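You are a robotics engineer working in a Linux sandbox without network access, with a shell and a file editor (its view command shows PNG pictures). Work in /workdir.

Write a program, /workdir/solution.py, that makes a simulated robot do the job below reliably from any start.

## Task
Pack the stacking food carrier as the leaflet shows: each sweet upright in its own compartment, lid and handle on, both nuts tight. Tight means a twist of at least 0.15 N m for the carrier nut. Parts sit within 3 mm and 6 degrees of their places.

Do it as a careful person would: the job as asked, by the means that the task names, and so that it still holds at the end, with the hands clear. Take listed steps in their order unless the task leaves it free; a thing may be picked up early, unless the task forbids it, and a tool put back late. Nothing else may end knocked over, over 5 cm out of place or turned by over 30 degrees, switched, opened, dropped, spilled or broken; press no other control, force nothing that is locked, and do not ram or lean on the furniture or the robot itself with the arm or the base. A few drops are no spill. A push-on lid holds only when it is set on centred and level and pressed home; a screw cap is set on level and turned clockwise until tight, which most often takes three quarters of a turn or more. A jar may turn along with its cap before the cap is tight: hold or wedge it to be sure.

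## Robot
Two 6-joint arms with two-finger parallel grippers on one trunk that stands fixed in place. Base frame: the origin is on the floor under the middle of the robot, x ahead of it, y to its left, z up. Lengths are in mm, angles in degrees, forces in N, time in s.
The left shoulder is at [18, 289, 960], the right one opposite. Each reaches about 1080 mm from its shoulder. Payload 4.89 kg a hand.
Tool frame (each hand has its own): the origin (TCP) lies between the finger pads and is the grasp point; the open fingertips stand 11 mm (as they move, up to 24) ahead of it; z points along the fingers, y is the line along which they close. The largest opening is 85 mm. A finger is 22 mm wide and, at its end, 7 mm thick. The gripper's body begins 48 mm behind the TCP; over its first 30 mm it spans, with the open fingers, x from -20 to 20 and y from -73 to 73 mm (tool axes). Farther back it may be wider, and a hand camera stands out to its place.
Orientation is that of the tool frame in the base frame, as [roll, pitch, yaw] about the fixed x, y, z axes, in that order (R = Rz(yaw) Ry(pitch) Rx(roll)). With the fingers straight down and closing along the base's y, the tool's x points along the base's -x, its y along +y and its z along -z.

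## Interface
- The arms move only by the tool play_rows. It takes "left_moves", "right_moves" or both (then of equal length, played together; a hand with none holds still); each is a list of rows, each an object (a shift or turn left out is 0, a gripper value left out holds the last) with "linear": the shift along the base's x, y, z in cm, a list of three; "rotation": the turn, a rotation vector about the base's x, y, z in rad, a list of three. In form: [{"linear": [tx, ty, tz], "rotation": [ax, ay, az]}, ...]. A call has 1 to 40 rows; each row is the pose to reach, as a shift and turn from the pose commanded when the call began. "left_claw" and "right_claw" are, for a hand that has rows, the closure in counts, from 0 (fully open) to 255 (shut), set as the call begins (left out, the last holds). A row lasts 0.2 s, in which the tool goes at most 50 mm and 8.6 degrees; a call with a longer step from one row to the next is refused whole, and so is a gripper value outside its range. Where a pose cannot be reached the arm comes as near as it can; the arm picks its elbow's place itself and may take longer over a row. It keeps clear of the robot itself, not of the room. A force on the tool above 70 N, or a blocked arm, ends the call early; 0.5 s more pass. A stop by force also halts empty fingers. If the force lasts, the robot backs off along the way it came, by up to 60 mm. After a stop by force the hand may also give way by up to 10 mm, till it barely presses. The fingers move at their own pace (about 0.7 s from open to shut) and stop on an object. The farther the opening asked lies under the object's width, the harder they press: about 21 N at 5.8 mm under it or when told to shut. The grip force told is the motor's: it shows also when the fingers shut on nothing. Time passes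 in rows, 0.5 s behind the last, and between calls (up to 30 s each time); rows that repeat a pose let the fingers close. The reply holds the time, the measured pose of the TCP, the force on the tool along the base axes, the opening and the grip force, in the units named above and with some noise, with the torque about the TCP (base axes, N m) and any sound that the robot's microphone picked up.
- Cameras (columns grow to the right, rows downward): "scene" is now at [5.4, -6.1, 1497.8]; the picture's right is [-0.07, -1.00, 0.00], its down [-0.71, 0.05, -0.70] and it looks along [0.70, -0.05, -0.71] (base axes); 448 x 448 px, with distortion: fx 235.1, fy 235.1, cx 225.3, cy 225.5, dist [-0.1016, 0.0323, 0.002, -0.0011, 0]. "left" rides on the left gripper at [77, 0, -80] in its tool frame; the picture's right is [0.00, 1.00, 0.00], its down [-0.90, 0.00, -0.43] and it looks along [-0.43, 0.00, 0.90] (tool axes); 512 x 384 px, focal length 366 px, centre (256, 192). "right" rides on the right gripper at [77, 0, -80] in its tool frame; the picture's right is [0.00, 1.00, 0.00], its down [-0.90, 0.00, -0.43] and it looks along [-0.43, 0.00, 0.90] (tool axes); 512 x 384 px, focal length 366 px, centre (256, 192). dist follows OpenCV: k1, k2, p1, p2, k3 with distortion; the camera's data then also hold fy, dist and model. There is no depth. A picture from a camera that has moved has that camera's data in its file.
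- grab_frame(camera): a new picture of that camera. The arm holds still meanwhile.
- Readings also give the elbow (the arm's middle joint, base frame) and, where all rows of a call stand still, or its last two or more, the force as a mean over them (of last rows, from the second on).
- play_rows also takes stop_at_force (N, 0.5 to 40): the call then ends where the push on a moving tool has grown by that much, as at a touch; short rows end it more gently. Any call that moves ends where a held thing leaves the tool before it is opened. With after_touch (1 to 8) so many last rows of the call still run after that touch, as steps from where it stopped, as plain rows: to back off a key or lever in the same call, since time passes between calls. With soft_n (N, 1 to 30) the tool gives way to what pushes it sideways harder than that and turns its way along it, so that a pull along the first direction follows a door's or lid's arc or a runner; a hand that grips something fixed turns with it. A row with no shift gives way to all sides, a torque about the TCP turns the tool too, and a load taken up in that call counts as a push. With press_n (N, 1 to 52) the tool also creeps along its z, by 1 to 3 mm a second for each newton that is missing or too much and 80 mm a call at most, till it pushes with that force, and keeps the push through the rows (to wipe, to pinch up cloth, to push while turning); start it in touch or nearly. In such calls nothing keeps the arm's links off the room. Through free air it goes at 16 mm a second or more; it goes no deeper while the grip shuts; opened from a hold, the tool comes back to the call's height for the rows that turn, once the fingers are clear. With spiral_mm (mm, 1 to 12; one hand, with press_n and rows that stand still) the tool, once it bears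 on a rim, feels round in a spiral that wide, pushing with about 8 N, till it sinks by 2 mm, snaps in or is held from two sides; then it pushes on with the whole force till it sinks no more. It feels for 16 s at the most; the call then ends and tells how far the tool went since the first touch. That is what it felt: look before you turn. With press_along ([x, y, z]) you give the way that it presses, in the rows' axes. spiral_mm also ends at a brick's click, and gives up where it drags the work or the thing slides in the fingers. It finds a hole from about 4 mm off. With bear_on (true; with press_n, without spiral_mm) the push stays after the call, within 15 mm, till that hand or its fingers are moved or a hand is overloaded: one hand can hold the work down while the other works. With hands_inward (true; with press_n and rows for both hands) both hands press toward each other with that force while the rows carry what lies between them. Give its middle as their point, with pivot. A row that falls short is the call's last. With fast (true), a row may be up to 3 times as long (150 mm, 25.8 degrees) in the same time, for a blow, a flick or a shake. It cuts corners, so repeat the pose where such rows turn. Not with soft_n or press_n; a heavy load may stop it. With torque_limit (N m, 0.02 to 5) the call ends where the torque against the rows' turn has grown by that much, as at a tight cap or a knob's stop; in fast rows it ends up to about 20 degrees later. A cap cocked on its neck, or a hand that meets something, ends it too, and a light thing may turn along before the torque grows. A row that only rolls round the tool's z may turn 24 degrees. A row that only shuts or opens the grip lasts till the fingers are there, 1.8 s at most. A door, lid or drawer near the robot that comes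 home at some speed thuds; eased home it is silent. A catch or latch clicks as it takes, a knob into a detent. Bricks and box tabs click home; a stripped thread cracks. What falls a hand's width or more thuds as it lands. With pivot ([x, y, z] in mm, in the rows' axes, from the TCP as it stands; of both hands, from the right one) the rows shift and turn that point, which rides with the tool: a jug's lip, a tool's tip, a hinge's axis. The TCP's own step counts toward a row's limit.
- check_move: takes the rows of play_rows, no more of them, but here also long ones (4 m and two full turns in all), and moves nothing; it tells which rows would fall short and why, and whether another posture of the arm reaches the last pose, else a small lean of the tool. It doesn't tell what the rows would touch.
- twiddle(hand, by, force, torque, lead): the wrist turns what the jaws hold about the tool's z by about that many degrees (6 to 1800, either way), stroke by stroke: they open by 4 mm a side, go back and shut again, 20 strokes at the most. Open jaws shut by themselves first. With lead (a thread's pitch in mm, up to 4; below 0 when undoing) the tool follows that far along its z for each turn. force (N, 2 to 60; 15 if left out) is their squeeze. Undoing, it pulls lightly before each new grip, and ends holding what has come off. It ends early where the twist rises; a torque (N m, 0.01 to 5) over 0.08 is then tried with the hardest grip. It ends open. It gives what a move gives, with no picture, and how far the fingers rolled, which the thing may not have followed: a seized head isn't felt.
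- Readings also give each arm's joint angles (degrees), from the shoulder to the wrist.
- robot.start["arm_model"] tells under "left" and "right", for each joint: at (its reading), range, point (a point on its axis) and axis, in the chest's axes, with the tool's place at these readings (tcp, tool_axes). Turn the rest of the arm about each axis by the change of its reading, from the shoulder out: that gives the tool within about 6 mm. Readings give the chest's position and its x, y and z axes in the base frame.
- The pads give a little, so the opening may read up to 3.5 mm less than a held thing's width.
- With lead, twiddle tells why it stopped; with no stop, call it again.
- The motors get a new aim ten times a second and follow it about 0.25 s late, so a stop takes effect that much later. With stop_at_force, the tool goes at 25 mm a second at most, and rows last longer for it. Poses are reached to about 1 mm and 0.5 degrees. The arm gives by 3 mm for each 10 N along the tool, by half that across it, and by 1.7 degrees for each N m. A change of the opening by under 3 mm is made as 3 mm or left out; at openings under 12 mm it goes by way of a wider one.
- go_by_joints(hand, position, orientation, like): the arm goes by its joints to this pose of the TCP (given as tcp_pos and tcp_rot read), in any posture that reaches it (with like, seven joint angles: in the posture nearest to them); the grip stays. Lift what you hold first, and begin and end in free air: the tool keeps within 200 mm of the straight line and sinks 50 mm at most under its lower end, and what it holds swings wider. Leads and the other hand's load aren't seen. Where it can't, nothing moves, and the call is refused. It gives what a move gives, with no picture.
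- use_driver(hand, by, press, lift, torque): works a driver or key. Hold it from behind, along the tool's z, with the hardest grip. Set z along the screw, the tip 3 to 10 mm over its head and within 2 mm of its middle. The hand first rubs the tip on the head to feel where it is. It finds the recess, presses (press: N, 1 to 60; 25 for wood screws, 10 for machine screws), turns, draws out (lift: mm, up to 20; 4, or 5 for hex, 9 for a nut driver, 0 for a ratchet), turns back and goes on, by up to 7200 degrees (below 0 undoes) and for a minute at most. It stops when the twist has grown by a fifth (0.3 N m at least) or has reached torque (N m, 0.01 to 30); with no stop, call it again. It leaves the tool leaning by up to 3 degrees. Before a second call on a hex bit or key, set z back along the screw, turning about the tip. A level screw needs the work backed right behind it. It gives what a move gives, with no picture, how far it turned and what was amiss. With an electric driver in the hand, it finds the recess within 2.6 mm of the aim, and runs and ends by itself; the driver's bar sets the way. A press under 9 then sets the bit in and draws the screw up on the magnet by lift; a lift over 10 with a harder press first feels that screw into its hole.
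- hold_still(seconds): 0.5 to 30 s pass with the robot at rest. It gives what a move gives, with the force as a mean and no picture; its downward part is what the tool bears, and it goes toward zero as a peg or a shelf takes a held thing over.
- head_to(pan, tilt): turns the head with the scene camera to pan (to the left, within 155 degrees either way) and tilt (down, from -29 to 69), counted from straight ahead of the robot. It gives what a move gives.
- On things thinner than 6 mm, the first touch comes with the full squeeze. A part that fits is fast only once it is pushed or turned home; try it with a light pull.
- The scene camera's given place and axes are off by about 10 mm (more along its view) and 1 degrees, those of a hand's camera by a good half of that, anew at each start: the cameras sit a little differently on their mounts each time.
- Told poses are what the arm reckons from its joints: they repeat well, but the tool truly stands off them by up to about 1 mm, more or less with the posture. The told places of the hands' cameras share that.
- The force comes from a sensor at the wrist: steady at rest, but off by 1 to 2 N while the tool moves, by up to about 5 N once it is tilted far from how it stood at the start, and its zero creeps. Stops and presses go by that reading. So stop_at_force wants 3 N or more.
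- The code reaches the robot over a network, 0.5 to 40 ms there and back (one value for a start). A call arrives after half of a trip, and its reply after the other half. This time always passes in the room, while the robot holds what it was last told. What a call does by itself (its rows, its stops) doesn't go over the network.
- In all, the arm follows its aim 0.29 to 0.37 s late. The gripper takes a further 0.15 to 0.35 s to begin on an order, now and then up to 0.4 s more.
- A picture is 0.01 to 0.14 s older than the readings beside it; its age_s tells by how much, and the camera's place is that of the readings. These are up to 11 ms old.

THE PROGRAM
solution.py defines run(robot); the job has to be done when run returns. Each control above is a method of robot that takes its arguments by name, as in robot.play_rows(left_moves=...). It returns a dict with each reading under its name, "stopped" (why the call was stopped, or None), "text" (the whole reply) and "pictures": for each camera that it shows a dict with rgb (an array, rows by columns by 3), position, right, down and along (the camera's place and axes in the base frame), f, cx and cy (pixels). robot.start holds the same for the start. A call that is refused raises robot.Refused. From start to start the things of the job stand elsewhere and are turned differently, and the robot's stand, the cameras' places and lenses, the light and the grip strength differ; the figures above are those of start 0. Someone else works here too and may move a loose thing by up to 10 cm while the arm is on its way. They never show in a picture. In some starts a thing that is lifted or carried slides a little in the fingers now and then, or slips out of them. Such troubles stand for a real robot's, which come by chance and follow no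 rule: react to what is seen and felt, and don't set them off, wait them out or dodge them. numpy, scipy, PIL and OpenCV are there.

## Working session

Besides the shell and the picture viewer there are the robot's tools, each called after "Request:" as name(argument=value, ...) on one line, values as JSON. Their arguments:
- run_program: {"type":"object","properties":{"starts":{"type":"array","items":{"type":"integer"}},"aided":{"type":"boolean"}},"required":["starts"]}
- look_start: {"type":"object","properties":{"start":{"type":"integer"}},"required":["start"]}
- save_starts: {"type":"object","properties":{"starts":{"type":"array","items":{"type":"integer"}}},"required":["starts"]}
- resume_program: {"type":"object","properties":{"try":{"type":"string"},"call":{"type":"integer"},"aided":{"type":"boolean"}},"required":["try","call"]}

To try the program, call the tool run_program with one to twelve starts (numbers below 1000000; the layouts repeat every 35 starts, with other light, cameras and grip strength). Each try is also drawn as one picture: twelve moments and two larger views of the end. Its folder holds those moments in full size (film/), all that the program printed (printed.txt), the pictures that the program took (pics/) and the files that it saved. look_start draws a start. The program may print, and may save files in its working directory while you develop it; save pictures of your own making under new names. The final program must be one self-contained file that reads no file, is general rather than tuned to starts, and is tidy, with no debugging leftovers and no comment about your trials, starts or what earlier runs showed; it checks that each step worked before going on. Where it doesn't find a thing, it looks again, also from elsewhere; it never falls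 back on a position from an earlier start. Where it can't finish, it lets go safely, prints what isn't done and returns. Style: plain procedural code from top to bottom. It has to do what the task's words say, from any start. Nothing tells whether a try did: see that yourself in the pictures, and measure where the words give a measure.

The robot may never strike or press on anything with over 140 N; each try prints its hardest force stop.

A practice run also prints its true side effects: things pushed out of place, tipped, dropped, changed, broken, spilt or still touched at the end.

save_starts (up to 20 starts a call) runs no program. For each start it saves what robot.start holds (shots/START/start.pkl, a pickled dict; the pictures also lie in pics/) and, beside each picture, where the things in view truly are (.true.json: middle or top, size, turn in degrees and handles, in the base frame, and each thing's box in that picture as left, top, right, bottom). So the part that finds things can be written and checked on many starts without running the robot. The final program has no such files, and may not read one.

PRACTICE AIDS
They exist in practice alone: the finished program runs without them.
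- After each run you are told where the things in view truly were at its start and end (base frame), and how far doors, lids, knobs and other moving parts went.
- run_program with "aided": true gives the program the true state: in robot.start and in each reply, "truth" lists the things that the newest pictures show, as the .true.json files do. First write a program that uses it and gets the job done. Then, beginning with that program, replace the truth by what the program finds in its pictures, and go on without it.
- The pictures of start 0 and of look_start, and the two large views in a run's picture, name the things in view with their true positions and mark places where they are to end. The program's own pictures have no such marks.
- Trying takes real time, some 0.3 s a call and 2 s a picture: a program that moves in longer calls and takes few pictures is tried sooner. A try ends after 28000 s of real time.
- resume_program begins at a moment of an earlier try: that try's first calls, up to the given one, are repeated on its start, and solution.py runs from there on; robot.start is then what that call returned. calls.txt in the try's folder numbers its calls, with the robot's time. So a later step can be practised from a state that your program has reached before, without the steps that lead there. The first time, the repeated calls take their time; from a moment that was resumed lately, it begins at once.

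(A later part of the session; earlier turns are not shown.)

Request:
run_program(starts=[1,7,19], aided=true)

```text
start 1: the program ran to its end; ended at 39 s after 25 calls; force stops 0; side effects: none; picture: runs/010_start1/film.png
truly, at the start (base frame, mm): carrier frame middle [942.0, -29.0, 803.0], turned 41.0 degrees; blue carrier tin middle [779.0, 216.0, 746.0], turned -54.0 degrees; yellow carrier tin middle [800.0, 346.0, 746.0], turned -54.0 degrees; white carrier tin middle [921.0, 193.0, 746.0], turned -54.0 degrees; carrier lid middle [942.0, 324.0, 738.0], turned -99.0 degrees; carrier handle middle [966.0, -261.0, 751.0], turned -90.0 degrees; green jelly mould middle [743.0, -197.0, 738.0], turned -90.0 degrees; green jelly mould middle [743.0, -263.0, 738.0], turned -90.0 degrees; green jelly mould middle [933.0, -462.0, 734.0], turned 141.0 degrees; green jelly mould middle [743.0, -395.0, 738.0], turned -90.0 degrees; pink jelly mould middle [811.0, -197.0, 738.0], turned -90.0 degrees; pink jelly mould middle [811.0, -263.0, 738.0], turned -90.0 degrees; pink jelly mould middle [779.0, -458.0, 734.0], turned 3.0 degrees; pink jelly mould middle [797.0, -331.0, 738.0], turned 136.0 degrees; layer cake middle [888.0, -211.0, 737.0], turned -90.0 degrees; layer cake middle [904.0, -308.0, 737.0], turned 22.0 degrees
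truly, at the end (base frame, mm): carrier frame middle [942.0, -29.0, 803.0], turned 41.0 degrees; blue carrier tin middle [779.0, 216.0, 746.0], turned -54.0 degrees; yellow carrier tin middle [800.0, 346.0, 746.0], turned -54.0 degrees; white carrier tin middle [921.0, 193.0, 746.0], turned -54.0 degrees; carrier lid middle [942.0, 324.0, 738.0], turned -99.0 degrees; carrier handle middle [966.0, -261.0, 751.0], turned -90.0 degrees; green jelly mould middle [743.0, -197.0, 738.0], turned -90.0 degrees; green jelly mould middle [743.0, -263.0, 738.0], turned -90.0 degrees; green jelly mould middle [933.0, -462.0, 734.0], turned 141.0 degrees; green jelly mould middle [743.0, -395.0, 738.0], turned -90.0 degrees; pink jelly mould middle [811.0, -197.0, 738.0], turned -90.0 degrees; pink jelly mould middle [811.0, -263.0, 738.0], turned -90.0 degrees; pink jelly mould middle [779.0, -458.0, 734.0], turned 3.0 degrees; pink jelly mould middle [797.0, -331.0, 738.0], turned 136.0 degrees; layer cake middle [888.0, -211.0, 737.0], turned -90.0 degrees; layer cake middle [904.0, -308.0, 737.0], turned 22.0 degrees
left survey [158.6  -1.8   0.7] [1.8 0.6] None 1.9 2
left cal [ 90.4  -3.7 -98.8] [  3.7 -98.9] None 5.6 6
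left cal [253.   -2.4  -0.5] [ 2.4 -0.4] None 9.3 9
left cal [93.7 -1.1 98.7] [ 1.1 98.7] None 13.0 12
left middle [ 55.3 -21.9  -0. ] [21.9  0. ] None 17.3 15
right survey [176.3  -1.2  -0.4] [-1.2  0.3] None 22.2 19
right cal [140.9  -1.4  99.1] [ -1.4 -99.1] None 25.9 22
right cal [ 3.031e+02 -2.800e+00  1.000e-01] [-2.7  0. ] None 29.6 25
right cal [148.4  -4.  -99. ] [-4. 99.] None 33.3 28
right handle [   9.1   -1.4 -101. ] [ -1.4 101.1] None 35.4 30
right cake [ 69.6  -2.9 -89.9] [-2.9 89.9] None 36.9 31
right pink [176.3  -5.1 -87.8] [-5.1 87.7] None 38.6 34

start 7: the program ran to its end; ended at 34 s after 25 calls; force stops 0; side effects: none; picture: runs/010_start7/film.png
truly, at the start (base frame, mm): carrier frame middle [580.0, 462.0, 803.0], turned 59.0 degrees; blue carrier tin middle [396.0, 561.0, 746.0], turned -3.0 degrees; yellow carrier tin middle [309.0, 659.0, 746.0], turned -3.0 degrees; white carrier tin middle [504.0, 656.0, 746.0], turned -3.0 degrees; carrier lid middle [416.0, 755.0, 738.0], turned -48.0 degrees; carrier handle middle [845.0, 357.0, 751.0], turned -43.0 degrees; green jelly mould middle [647.0, 236.0, 738.0], turned -43.0 degrees; green jelly mould middle [696.0, 191.0, 738.0], turned -43.0 degrees; green jelly mould middle [744.0, 147.0, 738.0], turned -43.0 degrees; green jelly mould middle [818.0, 131.0, 738.0], turned 3.0 degrees; pink jelly mould middle [693.0, 286.0, 738.0], turned -43.0 degrees; pink jelly mould middle [832.0, 39.0, 734.0], turned 113.0 degrees; pink jelly mould middle [790.0, 197.0, 738.0], turned -43.0 degrees; pink jelly mould middle [945.0, 277.0, 738.0], turned -42.0 degrees; layer cake middle [755.0, 333.0, 737.0], turned -43.0 degrees; layer cake middle [842.0, 246.0, 737.0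], turned -88.0 degrees
truly, at the end (base frame, mm): carrier frame middle [580.0, 462.0, 803.0], turned 59.0 degrees; blue carrier tin middle [396.0, 561.0, 746.0], turned -3.0 degrees; yellow carrier tin middle [309.0, 659.0, 746.0], turned -3.0 degrees; white carrier tin middle [504.0, 656.0, 746.0], turned -3.0 degrees; carrier lid middle [416.0, 755.0, 738.0], turned -48.0 degrees; carrier handle middle [845.0, 357.0, 751.0], turned -43.0 degrees; green jelly mould middle [647.0, 236.0, 738.0], turned -43.0 degrees; green jelly mould middle [696.0, 191.0, 738.0], turned -43.0 degrees; green jelly mould middle [744.0, 147.0, 738.0], turned -43.0 degrees; green jelly mould middle [818.0, 131.0, 738.0], turned 3.0 degrees; pink jelly mould middle [693.0, 286.0, 738.0], turned -43.0 degrees; pink jelly mould middle [832.0, 39.0, 734.0], turned 113.0 degrees; pink jelly mould middle [790.0, 197.0, 738.0], turned -43.0 degrees; pink jelly mould middle [945.0, 277.0, 738.0], turned -42.0 degrees; layer cake middle [755.0, 333.0, 737.0], turned -43.0 degrees; layer cake middle [842.0, 246.0, 737.0], turned -88.0 degrees
left survey [348.7  44.  -12.8] [-44.1 -12.9] None 1.9 2
left cal [439.2  48.1 -97.2] [-48.  -97.2] None 5.1 6
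left cal [612.3  50.9   0. ] [-50.8   0.1] None 8.8 9
left cal [446.3  53.1  97.6] [-53.1  97.6] None 12.6 13
left middle [262.6  12.8  -1.5] [-12.8  -1.5] None 17.5 16
right survey [21.8 29.7  2.1] [29.6 -2.1] None 21.4 20
right cal [-1.9 30.6 34.5] [ 30.6 -34.5] None 23.6 22
right cal [1.12e+02 3.24e+01 1.00e-01] [32.3 -0.2] None 26.0 24
right cal [ -1.8  30.8 -72.7] [30.8 72.7] None 29.0 27
right handle [ -2.3  31.6 -70.5] [31.6 70.5] None 30.0 28
right cake [ -2.1  33.  -66.8] [33.  66.9] None 31.2 30
right nut [ 15.8  31.6 -21.5] [31.6 21.5] None 34.2 33

start 19: the program ran to its end; ended at 39 s after 25 calls; force stops 0; side effects: none; picture: runs/010_start19/film.png
truly, at the start (base frame, mm): carrier frame middle [672.0, -14.0, 803.0], turned 75.0 degrees; blue carrier tin middle [704.0, 228.0, 746.0], turned -29.0 degrees; yellow carrier tin middle [668.0, 355.0, 746.0], turned -29.0 degrees; white carrier tin middle [842.0, 267.0, 746.0], turned -29.0 degrees; carrier lid middle [807.0, 394.0, 738.0], turned -74.0 degrees; carrier handle middle [850.0, -247.0, 751.0], turned -89.0 degrees; green jelly mould middle [625.0, -189.0, 738.0], turned -89.0 degrees; green jelly mould middle [627.0, -255.0, 738.0], turned -89.0 degrees; green jelly mould middle [628.0, -321.0, 738.0], turned -89.0 degrees; green jelly mould middle [782.0, -456.0, 734.0], turned 65.0 degrees; pink jelly mould middle [693.0, -187.0, 738.0], turned -89.0 degrees; pink jelly mould middle [695.0, -253.0, 738.0], turned -89.0 degrees; pink jelly mould middle [634.0, -385.0, 738.0], turned -112.0 degrees; pink jelly mould middle [707.0, -353.0, 738.0], turned -57.0 degrees; layer cake middle [771.0, -199.0, 737.0], turned -89.0 degrees; layer cake middle [773.0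, -291.0, 737.0], turned -89.0 degrees
truly, at the end (base frame, mm): carrier frame middle [672.0, -14.0, 803.0], turned 75.0 degrees; blue carrier tin middle [704.0, 228.0, 746.0], turned -29.0 degrees; yellow carrier tin middle [668.0, 355.0, 746.0], turned -29.0 degrees; white carrier tin middle [842.0, 267.0, 746.0], turned -29.0 degrees; carrier lid middle [807.0, 394.0, 738.0], turned -74.0 degrees; carrier handle middle [850.0, -247.0, 751.0], turned -89.0 degrees; green jelly mould middle [625.0, -189.0, 738.0], turned -89.0 degrees; green jelly mould middle [627.0, -255.0, 738.0], turned -89.0 degrees; green jelly mould middle [628.0, -321.0, 738.0], turned -89.0 degrees; green jelly mould middle [782.0, -456.0, 734.0], turned 65.0 degrees; pink jelly mould middle [693.0, -187.0, 738.0], turned -89.0 degrees; pink jelly mould middle [695.0, -253.0, 738.0], turned -89.0 degrees; pink jelly mould middle [634.0, -385.0, 738.0], turned -112.0 degrees; pink jelly mould middle [707.0, -353.0, 738.0], turned -57.0 degrees; layer cake middle [771.0, -199.0, 737.0], turned -89.0 degrees; layer cake middle [773.0, -291.0, 737.0], turned -89.0 degrees
left survey [177.7   1.5  -0.2] [-1.5 -0.2] None 2.3 3
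left cal [181.8  -1.5 -98.5] [  1.6 -98.4] None 6.0 6
left cal [ 3.508e+02 -4.000e-01  1.000e-01] [0.5 0.1] None 9.6 9
left cal [189.5   1.3  98.4] [-1.2 98.3] None 13.3 12
left middle [ 73.9 -19.    0.4] [19.   0.4] None 17.6 15
right survey [156.    2.1  -0.7] [2.1 0.6] None 22.5 19
right cal [2.503e+02 1.000e-01 9.860e+01] [  0.1 -98.6] None 26.0 22
right cal [ 4.167e+02 -1.400e+00 -2.000e-01] [-1.4  0.2] None 29.6 25
right cal [255.7  -2.9 -98.6] [-2.9 98.6] None 33.3 28
right handle [109.1   1.3 -92.2] [ 1.3 92.2] None 35.4 30
right cake [196.6  -2.1 -89.4] [-2.1 89.4] None 37.0 31
right pink [267.9  -7.9 -83.6] [-7.9 83.6] None 38.7 33
```

```bash
cd /workdir && ls -la . src tmp runs && cat src/10_head.py src/20_shapes.py
```

```text
.:
total 56
drwxr-xr-x  8 agent agent  4096 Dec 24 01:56 .
drwxr-xr-x 22 root  root   4096 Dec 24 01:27 ..
drwxr-xr-x  2 agent agent  4096 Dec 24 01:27 pics
drwxr-xr-x 12 agent agent  4096 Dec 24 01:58 runs
drwxr-xr-x 37 agent agent  4096 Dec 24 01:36 shots
-rw-r--r--  1 agent agent 21909 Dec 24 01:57 solution.py
drwxr-xr-x  2 agent agent  4096 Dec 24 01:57 src
drwxr-xr-x  3 agent agent  4096 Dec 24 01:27 start0
drwxr-xr-x  2 agent agent  4096 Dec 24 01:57 tmp

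runs:
total 48
drwxr-xr-x 12 agent agent 4096 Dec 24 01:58 .
drwxr-xr-x  8 agent agent 4096 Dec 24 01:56 ..
drwxr-xr-x  3 agent agent 4096 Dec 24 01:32 002_start1
drwxr-xr-x  4 agent agent 4096 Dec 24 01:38 004_start0
drwxr-xr-x  4 agent agent 4096 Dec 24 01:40 005_start0
drwxr-xr-x  4 agent agent 4096 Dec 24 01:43 006_start0
drwxr-xr-x  4 agent agent 4096 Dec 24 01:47 007_start0
drwxr-xr-x  4 agent agent 4096 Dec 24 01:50 008_start0
drwxr-xr-x  4 agent agent 4096 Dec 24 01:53 009_start0
drwxr-xr-x  4 agent agent 4096 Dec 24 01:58 010_start1
drwxr-xr-x  4 agent agent 4096 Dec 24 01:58 010_start19
drwxr-xr-x  4 agent agent 4096 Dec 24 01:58 010_start7

src:
total 36
drwxr-xr-x 2 agent agent 4096 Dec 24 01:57 .
drwxr-xr-x 8 agent agent 4096 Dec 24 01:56 ..
-rw-r--r-- 1 agent agent 2251 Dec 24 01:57 10_head.py
-rw-r--r-- 1 agent agent 3479 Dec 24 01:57 20_shapes.py
-rw-r--r-- 1 agent agent 8515 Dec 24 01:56 30_see.py
-rw-r--r-- 1 agent agent 5950 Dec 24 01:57 40_move.py

tmp:
total 15256
drwxr-xr-x 2 agent agent    4096 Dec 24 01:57 .
drwxr-xr-x 8 agent agent    4096 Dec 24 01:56 ..
-rw-r--r-- 1 agent agent  919258 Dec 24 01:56 a.png
-rw-r--r-- 1 agent agent 2496636 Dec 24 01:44 b.png
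-rw-r--r-- 1 agent agent 2245509 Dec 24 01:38 c.png
-rw-r--r-- 1 agent agent    1714 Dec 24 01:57 collect.py
-rw-r--r-- 1 agent agent     327 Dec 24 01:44 corr0.pkl
-rw-r--r-- 1 agent agent    1515 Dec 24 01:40 lib0.py
-rw-r--r-- 1 agent agent 3392407 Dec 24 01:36 m0.png
-rw-r--r-- 1 agent agent 3279875 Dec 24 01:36 m1.png
-rw-r--r-- 1 agent agent    2061 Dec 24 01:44 m1.py
-rw-r--r-- 1 agent agent 3227168 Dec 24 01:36 m2.png
-rw-r--r-- 1 agent agent     871 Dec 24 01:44 m2.py
-rw-r--r-- 1 agent agent    2295 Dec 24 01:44 m3.py
-rw-r--r-- 1 agent agent    3323 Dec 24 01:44 meas.py
-rw-r--r-- 1 agent agent     480 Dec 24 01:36 mont.py
-rw-r--r-- 1 agent agent     752 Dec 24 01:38 sheet.py
-rw-r--r-- 1 agent agent    1887 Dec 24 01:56 t1.py
"""Packs the stacking food carrier in the order of its leaflet.

Lengths are in mm and angles in degrees. A pose is a 4 x 4 matrix in the base
frame; the origin of a thing lies under its middle, at its foot.
"""
import cv2
import numpy as np
from scipy.spatial.transform import Rotation

HANDS = ("left", "right")
UP = np.array([0.0, 0.0, 1.0])

# The robot.
CAMERA_AT = np.array([77.0, 0.0, -80.0])
CLEAR_SIGHT = np.array([-0.33, 0.0, 0.944])
WRIST_BACK, WRIST_LINK, WRIST_SIDE, ARM_LENGTH = 242.0, 100.0, 134.0, 815.0

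# The parts. The table's height is a first guess, which each hand then measures.
TABLE_GUESS, TRAY_FLOOR = 720.0, 4.0
ROD_X, ROD_TOP, FRAME_FLOOR = 71.0, 165.0, 6.0
TIN_HEIGHT, TIN_WALL, TIN_FLOOR, LUG_TOP, LUG_BOTTOM = 44.0, 55.4, 3.0, 39.0, 31.0
PLATE_TOP, BAR_HEIGHT, NUT_HEIGHT = 5.0, 47.5, 13.0

state = {}


# ---------------------------------------------------------------- poses

def turn(vector):
    return Rotation.from_rotvec(np.array(vector, float), degrees=True).as_matrix()


def turn_between(start, end):
    return Rotation.from_matrix(end[:3, :3] @ start[:3, :3].T).as_rotvec(degrees=True)


def make_pose(position, yaw=0.0):
    pose = np.eye(4)
    pose[:3, :3] = turn(UP * yaw)
    pose[:3, 3] = position
    return pose


def tool_pose(position, yaw, lean=0.0):
    """Fingers down and camera looking along yaw; a lean swings the fingers that way too."""
    pose = make_pose(position, yaw)
    pose[:3, :3] = pose[:3, :3] @ turn([0, 180 - lean, 0])
    return pose


def shifted(pose, shift):
    return make_pose(shift) @ pose


def at_height(pose, z):
    return shifted(pose, UP * (z - pose[2, 3]))


def apply(pose, points):
    return np.asarray(points, float) @ pose[:3, :3].T + pose[:3, 3]


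def seen_from(base, pose):
    return np.linalg.inv(base) @ pose


def wrap(angle, period=360.0):
    return (angle + period / 2) % period - period / 2


def heading(yaw):
    return turn(UP * yaw)[:, 0]


def bearing(vector):
    return np.degrees(np.arctan2(vector[1], vector[0]))


def yaw_of(pose):
    return wrap(bearing(pose[:3, 1]) - 90)


def tilt_of(pose):
    return np.degrees(np.arccos(np.clip(pose[2, 2], -1, 1)))


def apart(one, other):
    return np.linalg.norm(one[:2, 3] - other[:2, 3])


# ---------------------------------------------------------------- shapes
# An outline has one row for each point of an edge: its place, the direction of
# the edge and, on the flank of a round bar, the bar's signed radius.

def ring(x, z, radius, count, first=0.0, last=360.0):
    angle = np.radians(first + (np.arange(count) + 0.5) / count * (last - first))
    cos, sin, zero = np.cos(angle), np.sin(angle), np.zeros(count)
    return np.column_stack([x + radius * cos, radius * sin, zero + z, -sin, cos, zero, zero])


def line(start, end, count, radius=0.0):
    span = np.subtract(end, start)
    points = start + np.outer(np.arange(1, count + 1) / (count + 1), span)
    return np.column_stack([points, np.tile([*(span / np.linalg.norm(span)), radius], (count, 1))])


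def bar(start, end, radius, count):
    return np.vstack([line(start, end, count, radius), line(start, end, count, -radius)])


def chain(corners, z, spacing):
    return np.vstack([line((*a, z), (*b, z), int(np.linalg.norm(np.subtract(a, b)) / spacing))
                      for a, b in zip(corners, corners[1:])])


def both_ends(*edges):
    half = np.vstack(edges)
    return np.vstack([half, half * [-1, -1, 1, -1, -1, 1, 1]])


def block(xs, ys, zs):
    return np.array([[x, y, z] for x in xs for y in ys for z in zs], float)


def drum(x, radius, bottom, top):
    return np.vstack([ring(x, z, radius, 24)[:, :3] for z in (bottom, top)])


def rods(bottom):
    count = int(min((ROD_TOP - bottom) / 1.5, 30))
    return both_ends(bar((ROD_X, 0, bottom), (ROD_X, 0, ROD_TOP), 2.9, count))


LUG = np.vstack([ring(0, 0, 9, 20, -130, 130), ring(0, 0, 3.85, 14)])
DOT = ring(0, 0, 5.05, 30)
OUTLINES = {
    "tin": np.vstack([ring(0, TIN_HEIGHT, 57.2, 70), ring(0, TIN_HEIGHT, 53.7, 70),
                      both_ends(LUG + [ROD_X, 0, LUG_TOP, 0, 0, 0, 0])]),
    "frame": np.vstack([both_ends(ring(0, FRAME_FLOOR, 60, 36, 12, 168),
                                  chain([(60, -10), (81, -10), (81, 10), (60, 10)], FRAME_FLOOR, 3)),
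                        rods(10)[::2]]),
    "lid": np.vstack([ring(0, 9.6, 58.25, 80), ring(0, 26, 9.7, 20)]),
    "handle": np.vstack([both_ends(chain([(25, -11), (82, -11), (82, 11), (25, 11), (25, -11)], PLATE_TOP, 3),
                                   ring(ROD_X, PLATE_TOP, 3.85, 14), bar((32, 0, 8), (32, 0, 36), 4.2, 6)),
                         bar((-20, 0, BAR_HEIGHT), (20, 0, BAR_HEIGHT), 7, 10)]),
    "jelly": np.vstack([DOT + [0, 0, 28, 0, 0, 0, 0], ring(0, 23.7, 17.3, 30)]),
    "cake": both_ends(chain([(-30, -16), (30, -16), (30, 16)], 25, 2.5)),
    "nut": np.vstack([ring(0, NUT_HEIGHT, 13.2, 36), ring(0, NUT_HEIGHT, 3.05, 16)]),
    "tray": both_ends(chain([(-130, -149), (130, -149)], 11, 6), chain([(136.5, -142), (136.5, 142)], 11, 6)),
}
ROUND = ("lid", "jelly", "nut")
RADIUS = {"tin": 57, "frame": 60, "lid": 58, "handle": 40, "jelly": 18, "cake": 25, "nut": 13, "tray": 140}

# Where a thing shows its colour, and the limits of hue, saturation and value for each colour.
SKINS = {"tin": np.vstack([ring(0, 30, 54, 24), ring(0, TIN_FLOOR, 35, 12)]), "lid": ring(0, 10, 45, 30),
         "jelly": ring(0, 26, 12, 20), "nut": ring(0, NUT_HEIGHT, 8, 20),
         "cake": both_ends(chain([(-26, -11), (26, -11), (26, 11)], 25, 6))}
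COLOURS = {"blue": (185, 245, 0.4, 15), "yellow": (35, 70, 0.6, 30), "green": (95, 170, 0.3, 25),
           "pink": (305, 360, 0.18, 50), "red": (345, 375, 0.55, 35), "brown": (350, 395, 0.25, 20)}
```

```bash
cd /workdir && cat src/30_see.py src/40_move.py tmp/collect.py
```

```text
# ---------------------------------------------------------------- seeing

def tip_ahead(opening):
    """How far the fingertips stand ahead of the TCP."""
    return np.interp(opening, [0, 25, 38, 50, 62, 74, 85], [24.4, 24.2, 23.2, 21.6, 19.2, 15.7, 11.2])


def finger_blocks(opening):
    """The corners of the parts of both fingers, in the tool frame."""
    inner, tip = opening / 2, tip_ahead(opening)
    finger = [block((-11, 11), (inner, inner + 7), (tip, tip - 38)),
              block((-8, 8), (inner + 7, inner + 13), (tip - 6, tip - 38)),
              block((-14, 14), (inner, inner + 32), (tip - 40, tip - 65))]
    return finger + [part * [1, -1, 1] for part in finger]


def project(view, points):
    local = (points - view["camera"][:3, 3]) @ view["camera"][:3, :3]
    return local[..., :2] / np.maximum(local[..., 2:], 5.0) * view["f"] + view["centre"]


def unproject(view, pixel, z):
    ray = view["camera"][:3, :3] @ [*((pixel - view["centre"]) / view["f"]), 1.0]
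    return view["camera"][:3, 3] + ray * (z - view["camera"][2, 3]) / min(ray[2], -0.05)


def sample(image, pixels):
    pixels = np.clip(pixels, -50, 2000).astype(np.float32)
    grid = pixels if pixels.ndim == 3 else pixels[None]
    values = cv2.remap(image, grid[..., 0], grid[..., 1], cv2.INTER_LINEAR)
    return values if pixels.ndim == 3 else values[0]


def without(view, pose, bodies, margin=5):
    """The same view, but blind where these convex bodies are."""
    free = view["free"].copy()
    for body in bodies:
        hull = cv2.convexHull(project(view, apply(pose, body)).round().astype(np.int32))
        cv2.fillConvexPoly(free, hull, 0.0)
        cv2.polylines(free, [hull], True, 0.0, 2 * margin)
    return {**view, "free": free}


def mounted(view, mount, margin):
    """The view with its camera's true seat, and with the fingers blanked out."""
    free = np.zeros(view["rgb"].shape[:2], np.float32)
    free[4:-4, 4:-4] = 1
    view = {**view, "camera": view["told"] @ mount, "free": free}
    return without(view, view["tool"], finger_blocks(view["opening"]), margin)


def make_view(picture, tool, opening):
    told = make_pose(picture["position"])
    axes = np.column_stack([picture["right"], picture["down"], picture["along"]])
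    told[:3, :3] = Rotation.from_matrix(axes).as_matrix()
    rgb = cv2.GaussianBlur(np.asarray(picture["rgb"], np.float32), (0, 0), 0.7)
    return {"rgb": rgb, "grain": edge_field(rgb), "told": told, "tool": tool, "opening": opening,
            "f": picture["f"], "centre": np.array([picture["cx"], picture["cy"]]) - 0.5}


def edge_field(image):
    """At each pixel the doubled direction across the edge, near unit length on a clear one."""
    dx, dy = (cv2.Scharr(image, -1, *order, scale=1 / 32) for order in ((1, 0), (0, 1)))
    xx, yy, xy = (dx * dx).sum(2), (dy * dy).sum(2), (dx * dy).sum(2)
    return np.dstack([xx - yy, 2 * xy]) / (xx + yy + 25)[..., None]


def doubled(across):
    return np.column_stack([across[:, 0] ** 2 - across[:, 1] ** 2, 2 * across[:, 0] * across[:, 1]])


def trace(view, outline, pose):
    """An outline's points in the room and in the picture, and the picture's directions across it."""
    points, along = apply(pose, outline[:, :3]), outline[:, 3:6] @ pose[:3, :3].T
    flank = np.cross(along, points - view["camera"][:3, 3])
    points = points + flank / (np.linalg.norm(flank, axis=1, keepdims=True) + 1e-9) * outline[:, 6:]
    pixels = project(view, points)
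    across = (project(view, points + 0.1 * along) - pixels)[:, ::-1] * [1, -1]
    across /= np.linalg.norm(across, axis=1, keepdims=True) + 1e-9
    visible = sample(view["free"], pixels) > 0.99
    return points[visible], pixels[visible], across[visible]


def support(views, outline, pose, least=0.6):
    """How well edges bear an outline out: 0 for none, near 1 for all. Unseen points under least count as none."""
    total, count = 0.0, 0
    for view in views:
        _, pixels, across = trace(view, outline, pose)
        if len(pixels):
            total += (sample(view["grain"], pixels) * doubled(across)).sum()
            count += len(pixels)
    return total / max(count, least * len(outline))


def search(views, outline, centre, span, yaws, count=1):
    """Slides an upright outline over plan views round centre, and gives the poses where it matches best."""
    flat = outline[outline[:, 6] == 0]
    cell = max(0.8, 1.3 * np.mean([np.linalg.norm(v["camera"][:3, 3] - centre) / v["f"] for v in views]))
    pad, half = int(np.hypot(flat[:, 0], flat[:, 1]).max() / cell) + 2, int(span / cell) + 1
    steps = np.arange(-half - pad, half + pad + 1) * cell
    grid = np.dstack([*np.meshgrid(steps, steps), np.zeros((len(steps),) * 2)]) + centre
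    layers = []
    for height in np.unique(flat[:, 2]):
        field, seen = 0, 0
        for view in views:
            pixels = project(view, grid + UP * height)
            free = sample(view["free"], pixels)
            field, seen = field + edge_field(sample(view["rgb"], pixels)) * free[..., None], seen + free
        layers.append((flat[flat[:, 2] == height], cv2.GaussianBlur(field, (0, 0), 0.8), seen))
    scores = []
    for yaw in yaws:
        total, covered, spin = 0, 0, turn(UP * yaw)[:2, :2]
        for edges, field, seen in layers:
            column, row = (np.round(edges[:, :2] @ spin.T / cell).astype(int) + pad).T
            stamp = np.zeros((2 * pad + 1, 2 * pad + 1, 3), np.float32)
            np.add.at(stamp, (row, column), np.column_stack([-doubled(edges[:, 3:5] @ spin.T), np.ones(len(row))]))
            total = total + cv2.matchTemplate(field, stamp[..., :2].copy(), cv2.TM_CCORR)
            covered = covered + cv2.matchTemplate(seen, stamp[..., 2].copy(), cv2.TM_CCORR)
        scores.append(total / np.maximum(covered, 0.7 * len(flat)))
    best, which, poses = np.max(scores, 0), np.argmax(scores, 0), []
    for _ in range(count):
        row, column = np.unravel_index(best.argmax(), best.shape)
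        poses.append(make_pose(grid[row + pad, column + pad], yaws[which[row, column]]))
        cv2.circle(best, (int(column), int(row)), int(5 / cell) + 1, -1.0, -1)
    return poses


def edge_misses(view, outline, pose, reach):
    """For the points with an edge within reach pixels: place, miss, its change for each mm of shift, and weight."""
    points, pixels, across = trace(view, outline, pose)
    if not len(points):
        return points, np.zeros(0), points, np.zeros(0)
    offsets = np.arange(-reach - 1, reach + 1.01, 0.5)
    probes = pixels[:, None] + offsets[:, None] * across[:, None]
    along = across[:, None, ::-1] * [1, -1]
    colours = sum(sample(view["rgb"], probes + side * along) for side in (-0.8, 0, 0.8)) / 3
    slope = np.linalg.norm(colours[:, 2:] - colours[:, :-2], axis=2)
    before, here, after, offsets = slope[:, :-2], slope[:, 1:-1], slope[:, 2:], offsets[2:-2]
    merit = (here >= before) * (here >= after) * np.sqrt(here) * np.exp(-(offsets / reach) ** 2)
    pick = np.arange(len(points)), merit.argmax(1)
    before, here, after = before[pick], here[pick], after[pick]
    miss = offsets[pick[1]] + 0.25 * (after - before) / np.maximum(2 * here - before - after, 1e-3)
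    weight = (merit[pick] > 0) * here ** 2 / (here ** 2 + 150) / (1 + (miss / (0.25 * reach)) ** 2)
    axes, lens = view["camera"][:3, :3], view["camera"][:3, 3]
    gain = np.column_stack([view["f"] * across, -((pixels - view["centre"]) * across).sum(1)]) @ axes.T
    return points, miss, gain / ((points - lens) @ axes[:, 2])[:, None], np.sqrt(weight)


def pose_gain(points, gain, origin):
    return np.hstack([gain, np.radians(np.cross(points - origin, gain))])


def nudged(pose, change):
    moved = shifted(pose, change[:3])
    moved[:3, :3] = turn(change[3:]) @ pose[:3, :3]
    return moved


def fit(views, outline, guess, slack, reaches=(4, 3, 2, 2, 1.5, 1.5)):
    """Draws an outline on to the edges. slack is how far each shift and turn may be off the guess."""
    change, stiffness = np.zeros(6), np.diag(1 / np.maximum(slack, 1e-3))
    for reach in reaches:
        pose = nudged(guess, change)
        rows, wanted = [stiffness], [-stiffness @ change]
        for view in views:
            points, miss, gain, weight = edge_misses(view, outline, pose, reach)
            rows.append(pose_gain(points, gain, pose[:3, 3]) * weight[:, None])
            wanted.append(miss * weight)
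        change += np.linalg.lstsq(np.vstack(rows), np.concatenate(wanted), rcond=None)[0]
    return nudged(guess, change)


# ---------------------------------------------------------------- moving

def call(control, **arguments):
    state["reply"] = getattr(state["robot"], control)(**arguments)
    return state["reply"]["stopped"]


def reading(hand, name):
    return np.array(state["reply"][f"{hand}_{name}"], float)


def tool(hand):
    pose = make_pose(reading(hand, "tcp_pos"))
    pose[:3, :3] = Rotation.from_euler("xyz", reading(hand, "tcp_rot"), degrees=True).as_matrix()
    return pose


def posture(hand, pose):
    """At this tool pose: the arm's spare length, the bearing of the arm and the angle of its last joint."""
    wrist = pose[:3, 3] - WRIST_BACK * pose[:3, 2] - state["shoulder"][hand]
    distance = max(np.hypot(*wrist[:2]), WRIST_SIDE + 1)
    swing = np.degrees(np.arcsin(WRIST_SIDE / distance))
    arm = bearing(wrist) + (swing if hand == "left" else -swing)
    link = np.cross(pose[:3, 2], heading(arm + 90))
    link /= np.linalg.norm(link)
    end = heading(arm) * np.sqrt(distance ** 2 - WRIST_SIDE ** 2) + UP * wrist[2] - WRIST_LINK * link
    return ARM_LENGTH - np.linalg.norm(end), arm, bearing([-link @ pose[:3, 0], -link @ pose[:3, 1]])


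def reachable(hand, pose, spare=3.0):
    length, _, twist = posture(hand, pose)
    return length >= spare and abs(twist) <= 168


def drawn_in(hand, pose):
    """The pose, moved toward the shoulder if the arm is too short for it."""
    inward = heading(bearing(state["shoulder"][hand] - pose[:3, 3]))
    for _ in range(200):
        if posture(hand, pose)[0] < 3:
            pose = shifted(pose, 2 * inward)
    return pose


def claw(opening):
    return int(np.clip(round((85.7 - opening) / 0.337), 0, 255))


def leg(hand, start, end, step):
    """Poses from start to end, easing out, and turning the way round that the last joint allows."""
    swing = sum(posture(hand, end)[1:]) - sum(posture(hand, start)[1:])
    swing += wrap(yaw_of(end) - yaw_of(start) - swing)
    rest = turn_between(start, make_pose([0, 0, 0], -swing) @ end)
    shift = end[:3, 3] - start[:3, 3]
    count = int(np.ceil(max(np.linalg.norm(shift) / step, np.hypot(swing, np.linalg.norm(rest)) / min(step / 3, 7.5), 1)))
    shares = list(np.arange(1, count + 1) / count)
    if np.linalg.norm(shift) / count > 15:
        shares.insert(-1, 1 - 0.25 / count)
    poses = []
    for share in shares:
        pose = shifted(start, shift * share)
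        pose[:3, :3] = turn(UP * swing * share) @ turn(rest * share) @ start[:3, :3]
        poses.append(pose)
    return poses


def move(hand, *goals, step=45.0, rest=0, opening=None, **options):
    """Goes through the goals in straight lines, step mm a row. Gives the reason if it was stopped."""
    path = [tool(hand)]
    for goal in goals:
        path += leg(hand, path[-1], goal, step)
    path = path[1:] + path[-1:] * rest
    if opening is not None:
        options[f"{hand}_claw"] = claw(opening)
    start = tool(hand)
    while path:
        # The arm takes whole millimetres and half degrees.
        rows = [{"linear": (np.round(pose[:3, 3] - start[:3, 3]) / 10).tolist(),
                 "rotation": np.radians(np.round(2 * turn_between(start, pose)) / 2).tolist()} for pose in path[:40]]
        stopped = call("play_rows", **{f"{hand}_moves": rows}, **options)
        if stopped:
            return stopped
        start = nudged(start, np.r_[np.multiply(rows[-1]["linear"], 10), np.degrees(rows[-1]["rotation"])])
        path = path[40:]
        options.pop(f"{hand}_claw", None)
    return None


def settle(hand, goal):
    """Takes out what is left of the error after a move."""
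    for _ in range(2):
        now = tool(hand)
        if np.abs(goal[:3, 3] - now[:3, 3]).max() > 0.62 or np.abs(turn_between(now, goal)).max() > 0.35:
            move(hand, goal)


def set_grip(hand, opening):
    return move(hand, tool(hand), opening=opening)


def travel(hand, goal, hang=25.0, width=100.0, **options):
    """Goes up, across and down; hang and width tell how far the hand or its load reaches under and round the TCP."""
    start, level = tool(hand), state["table"][hand] + 68
    route = np.linspace(start[:2, 3], goal[:2, 3], 40)
    if "frame" not in state["things"] or np.linalg.norm(route - frame()[:2, 3], axis=1).min() < width + 85:
        level = state["table"][hand] + state["carrier top"] + 10
    level += hang
    corners = [drawn_in(hand, at_height(pose, level)) for pose in (start, goal) if pose[2, 3] < level - 1]
    return move(hand, *corners, goal, **options)


def park(hand):
    goal = tool_pose(state["shoulder"][hand] + [400, 0, 90], 0)
    if np.linalg.norm(tool(hand)[:3, 3] - goal[:3, 3]) > 20:
        travel(hand, goal)


def other(hand):
    return HANDS[1 - HANDS.index(hand)]


def frame():
    return state["things"]["frame"][0]


def look(hand):
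    picture = state["robot"].grab_frame(camera=hand)["pictures"][hand]
    view = make_view(picture, tool(hand), float(reading(hand, "gripper_width")))
    return mounted(view, state["mount"][hand], 4) if hand in state["mount"] else mounted(view, np.eye(4), 28)


def viewpoint(hand, target, distance, yaw, lean):
    """The reachable tool pose nearest to this yaw and lean that has target in clear sight."""
    options = sorted((abs(swing) / 2 + abs(more), swing, more) for swing in range(-180, 180, 10) for more in range(-10, 60, 5))
    for _, swing, more in options:
        pose = tool_pose(target, yaw + swing, lean + more)
        pose = shifted(pose, -pose[:3, :3] @ (CAMERA_AT + distance * CLEAR_SIGHT))
        if reachable(hand, pose, 8) and apart(pose, make_pose(state["shoulder"][hand])) > 330:
            return pose
    return None


def look_at(hand, target, distance, yaw, lean=0.0):
    """A list with a picture of target, empty where the hand cannot get one."""
    pose = viewpoint(hand, target, distance, yaw, lean)
    if pose is None:
        return []
    travel(hand, pose, rest=1, opening=85)
    return [look(hand)]


import pickle,time
def run(robot):
    t0=time.time()
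    s=robot.start
    state.update(robot=robot,reply=s,mount={},things={},table={h:TABLE_GUESS for h in HANDS},shoulder={h:np.add(s['chest position'],s['arm_model'][h]['point'][0]) for h in HANDS})
    state['carrier top']=ROD_TOP
    truth={}
    def add(tr):
        for t in tr or []: truth[(t['name'],tuple(t['centre']))]=t
    add(s['truth'])
    P=lambda n:[np.array([*t['centre'][:2],t['foot_top_z'][1]]) for t in truth.values() if n in t['name']]
    state['things']['frame']=[make_pose(P('frame')[0])]
    out=[];tag=['']
    global look
    def look(hand):
        r=robot.grab_frame(camera=hand);add(r.get('truth'))
        out.append(dict(hand=hand,tag=tag[0],picture=r['pictures'][hand],tool=tool(hand),opening=float(reading(hand,'gripper_width')),truth=r.get('truth')))
        print(hand,tag[0],np.round(posture(hand,tool(hand)),1),reading(hand,'joint angles')[[0,6]],state['reply']['stopped'],state['reply']['time'],round(time.time()-t0))
    pan=s['head pan, tilt'][0]
    for hand,sg,n in(('left',1,'carrier tin'),('right',-1,'jelly')):
        tag[0]='survey';look_at(hand,830*heading(pan+20*sg)+UP*TABLE_GUESS,440,pan,0)
        c=np.mean(P(n),0);arm=posture(hand,tool_pose(c,0))[1];tag[0]='cal'
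        for d,y,l in((300,-100,-5),(250,0,20),(300,100,-5)): look_at(hand,c,d,arm+y*sg,l)
        if hand=='left':
            tag[0]='middle';look_at(hand,800*heading(pan)+UP*TABLE_GUESS,440,pan-20,0)
            park(hand)
        else:
            for n in('handle','cake','nut','pink'):
                if P(n): tag[0]=n;look_at(hand,P(n)[-1],170,arm-90,0)
    pickle.dump(dict(shots=out,truth=list(truth.values())),open('shots.pkl','wb'))
```

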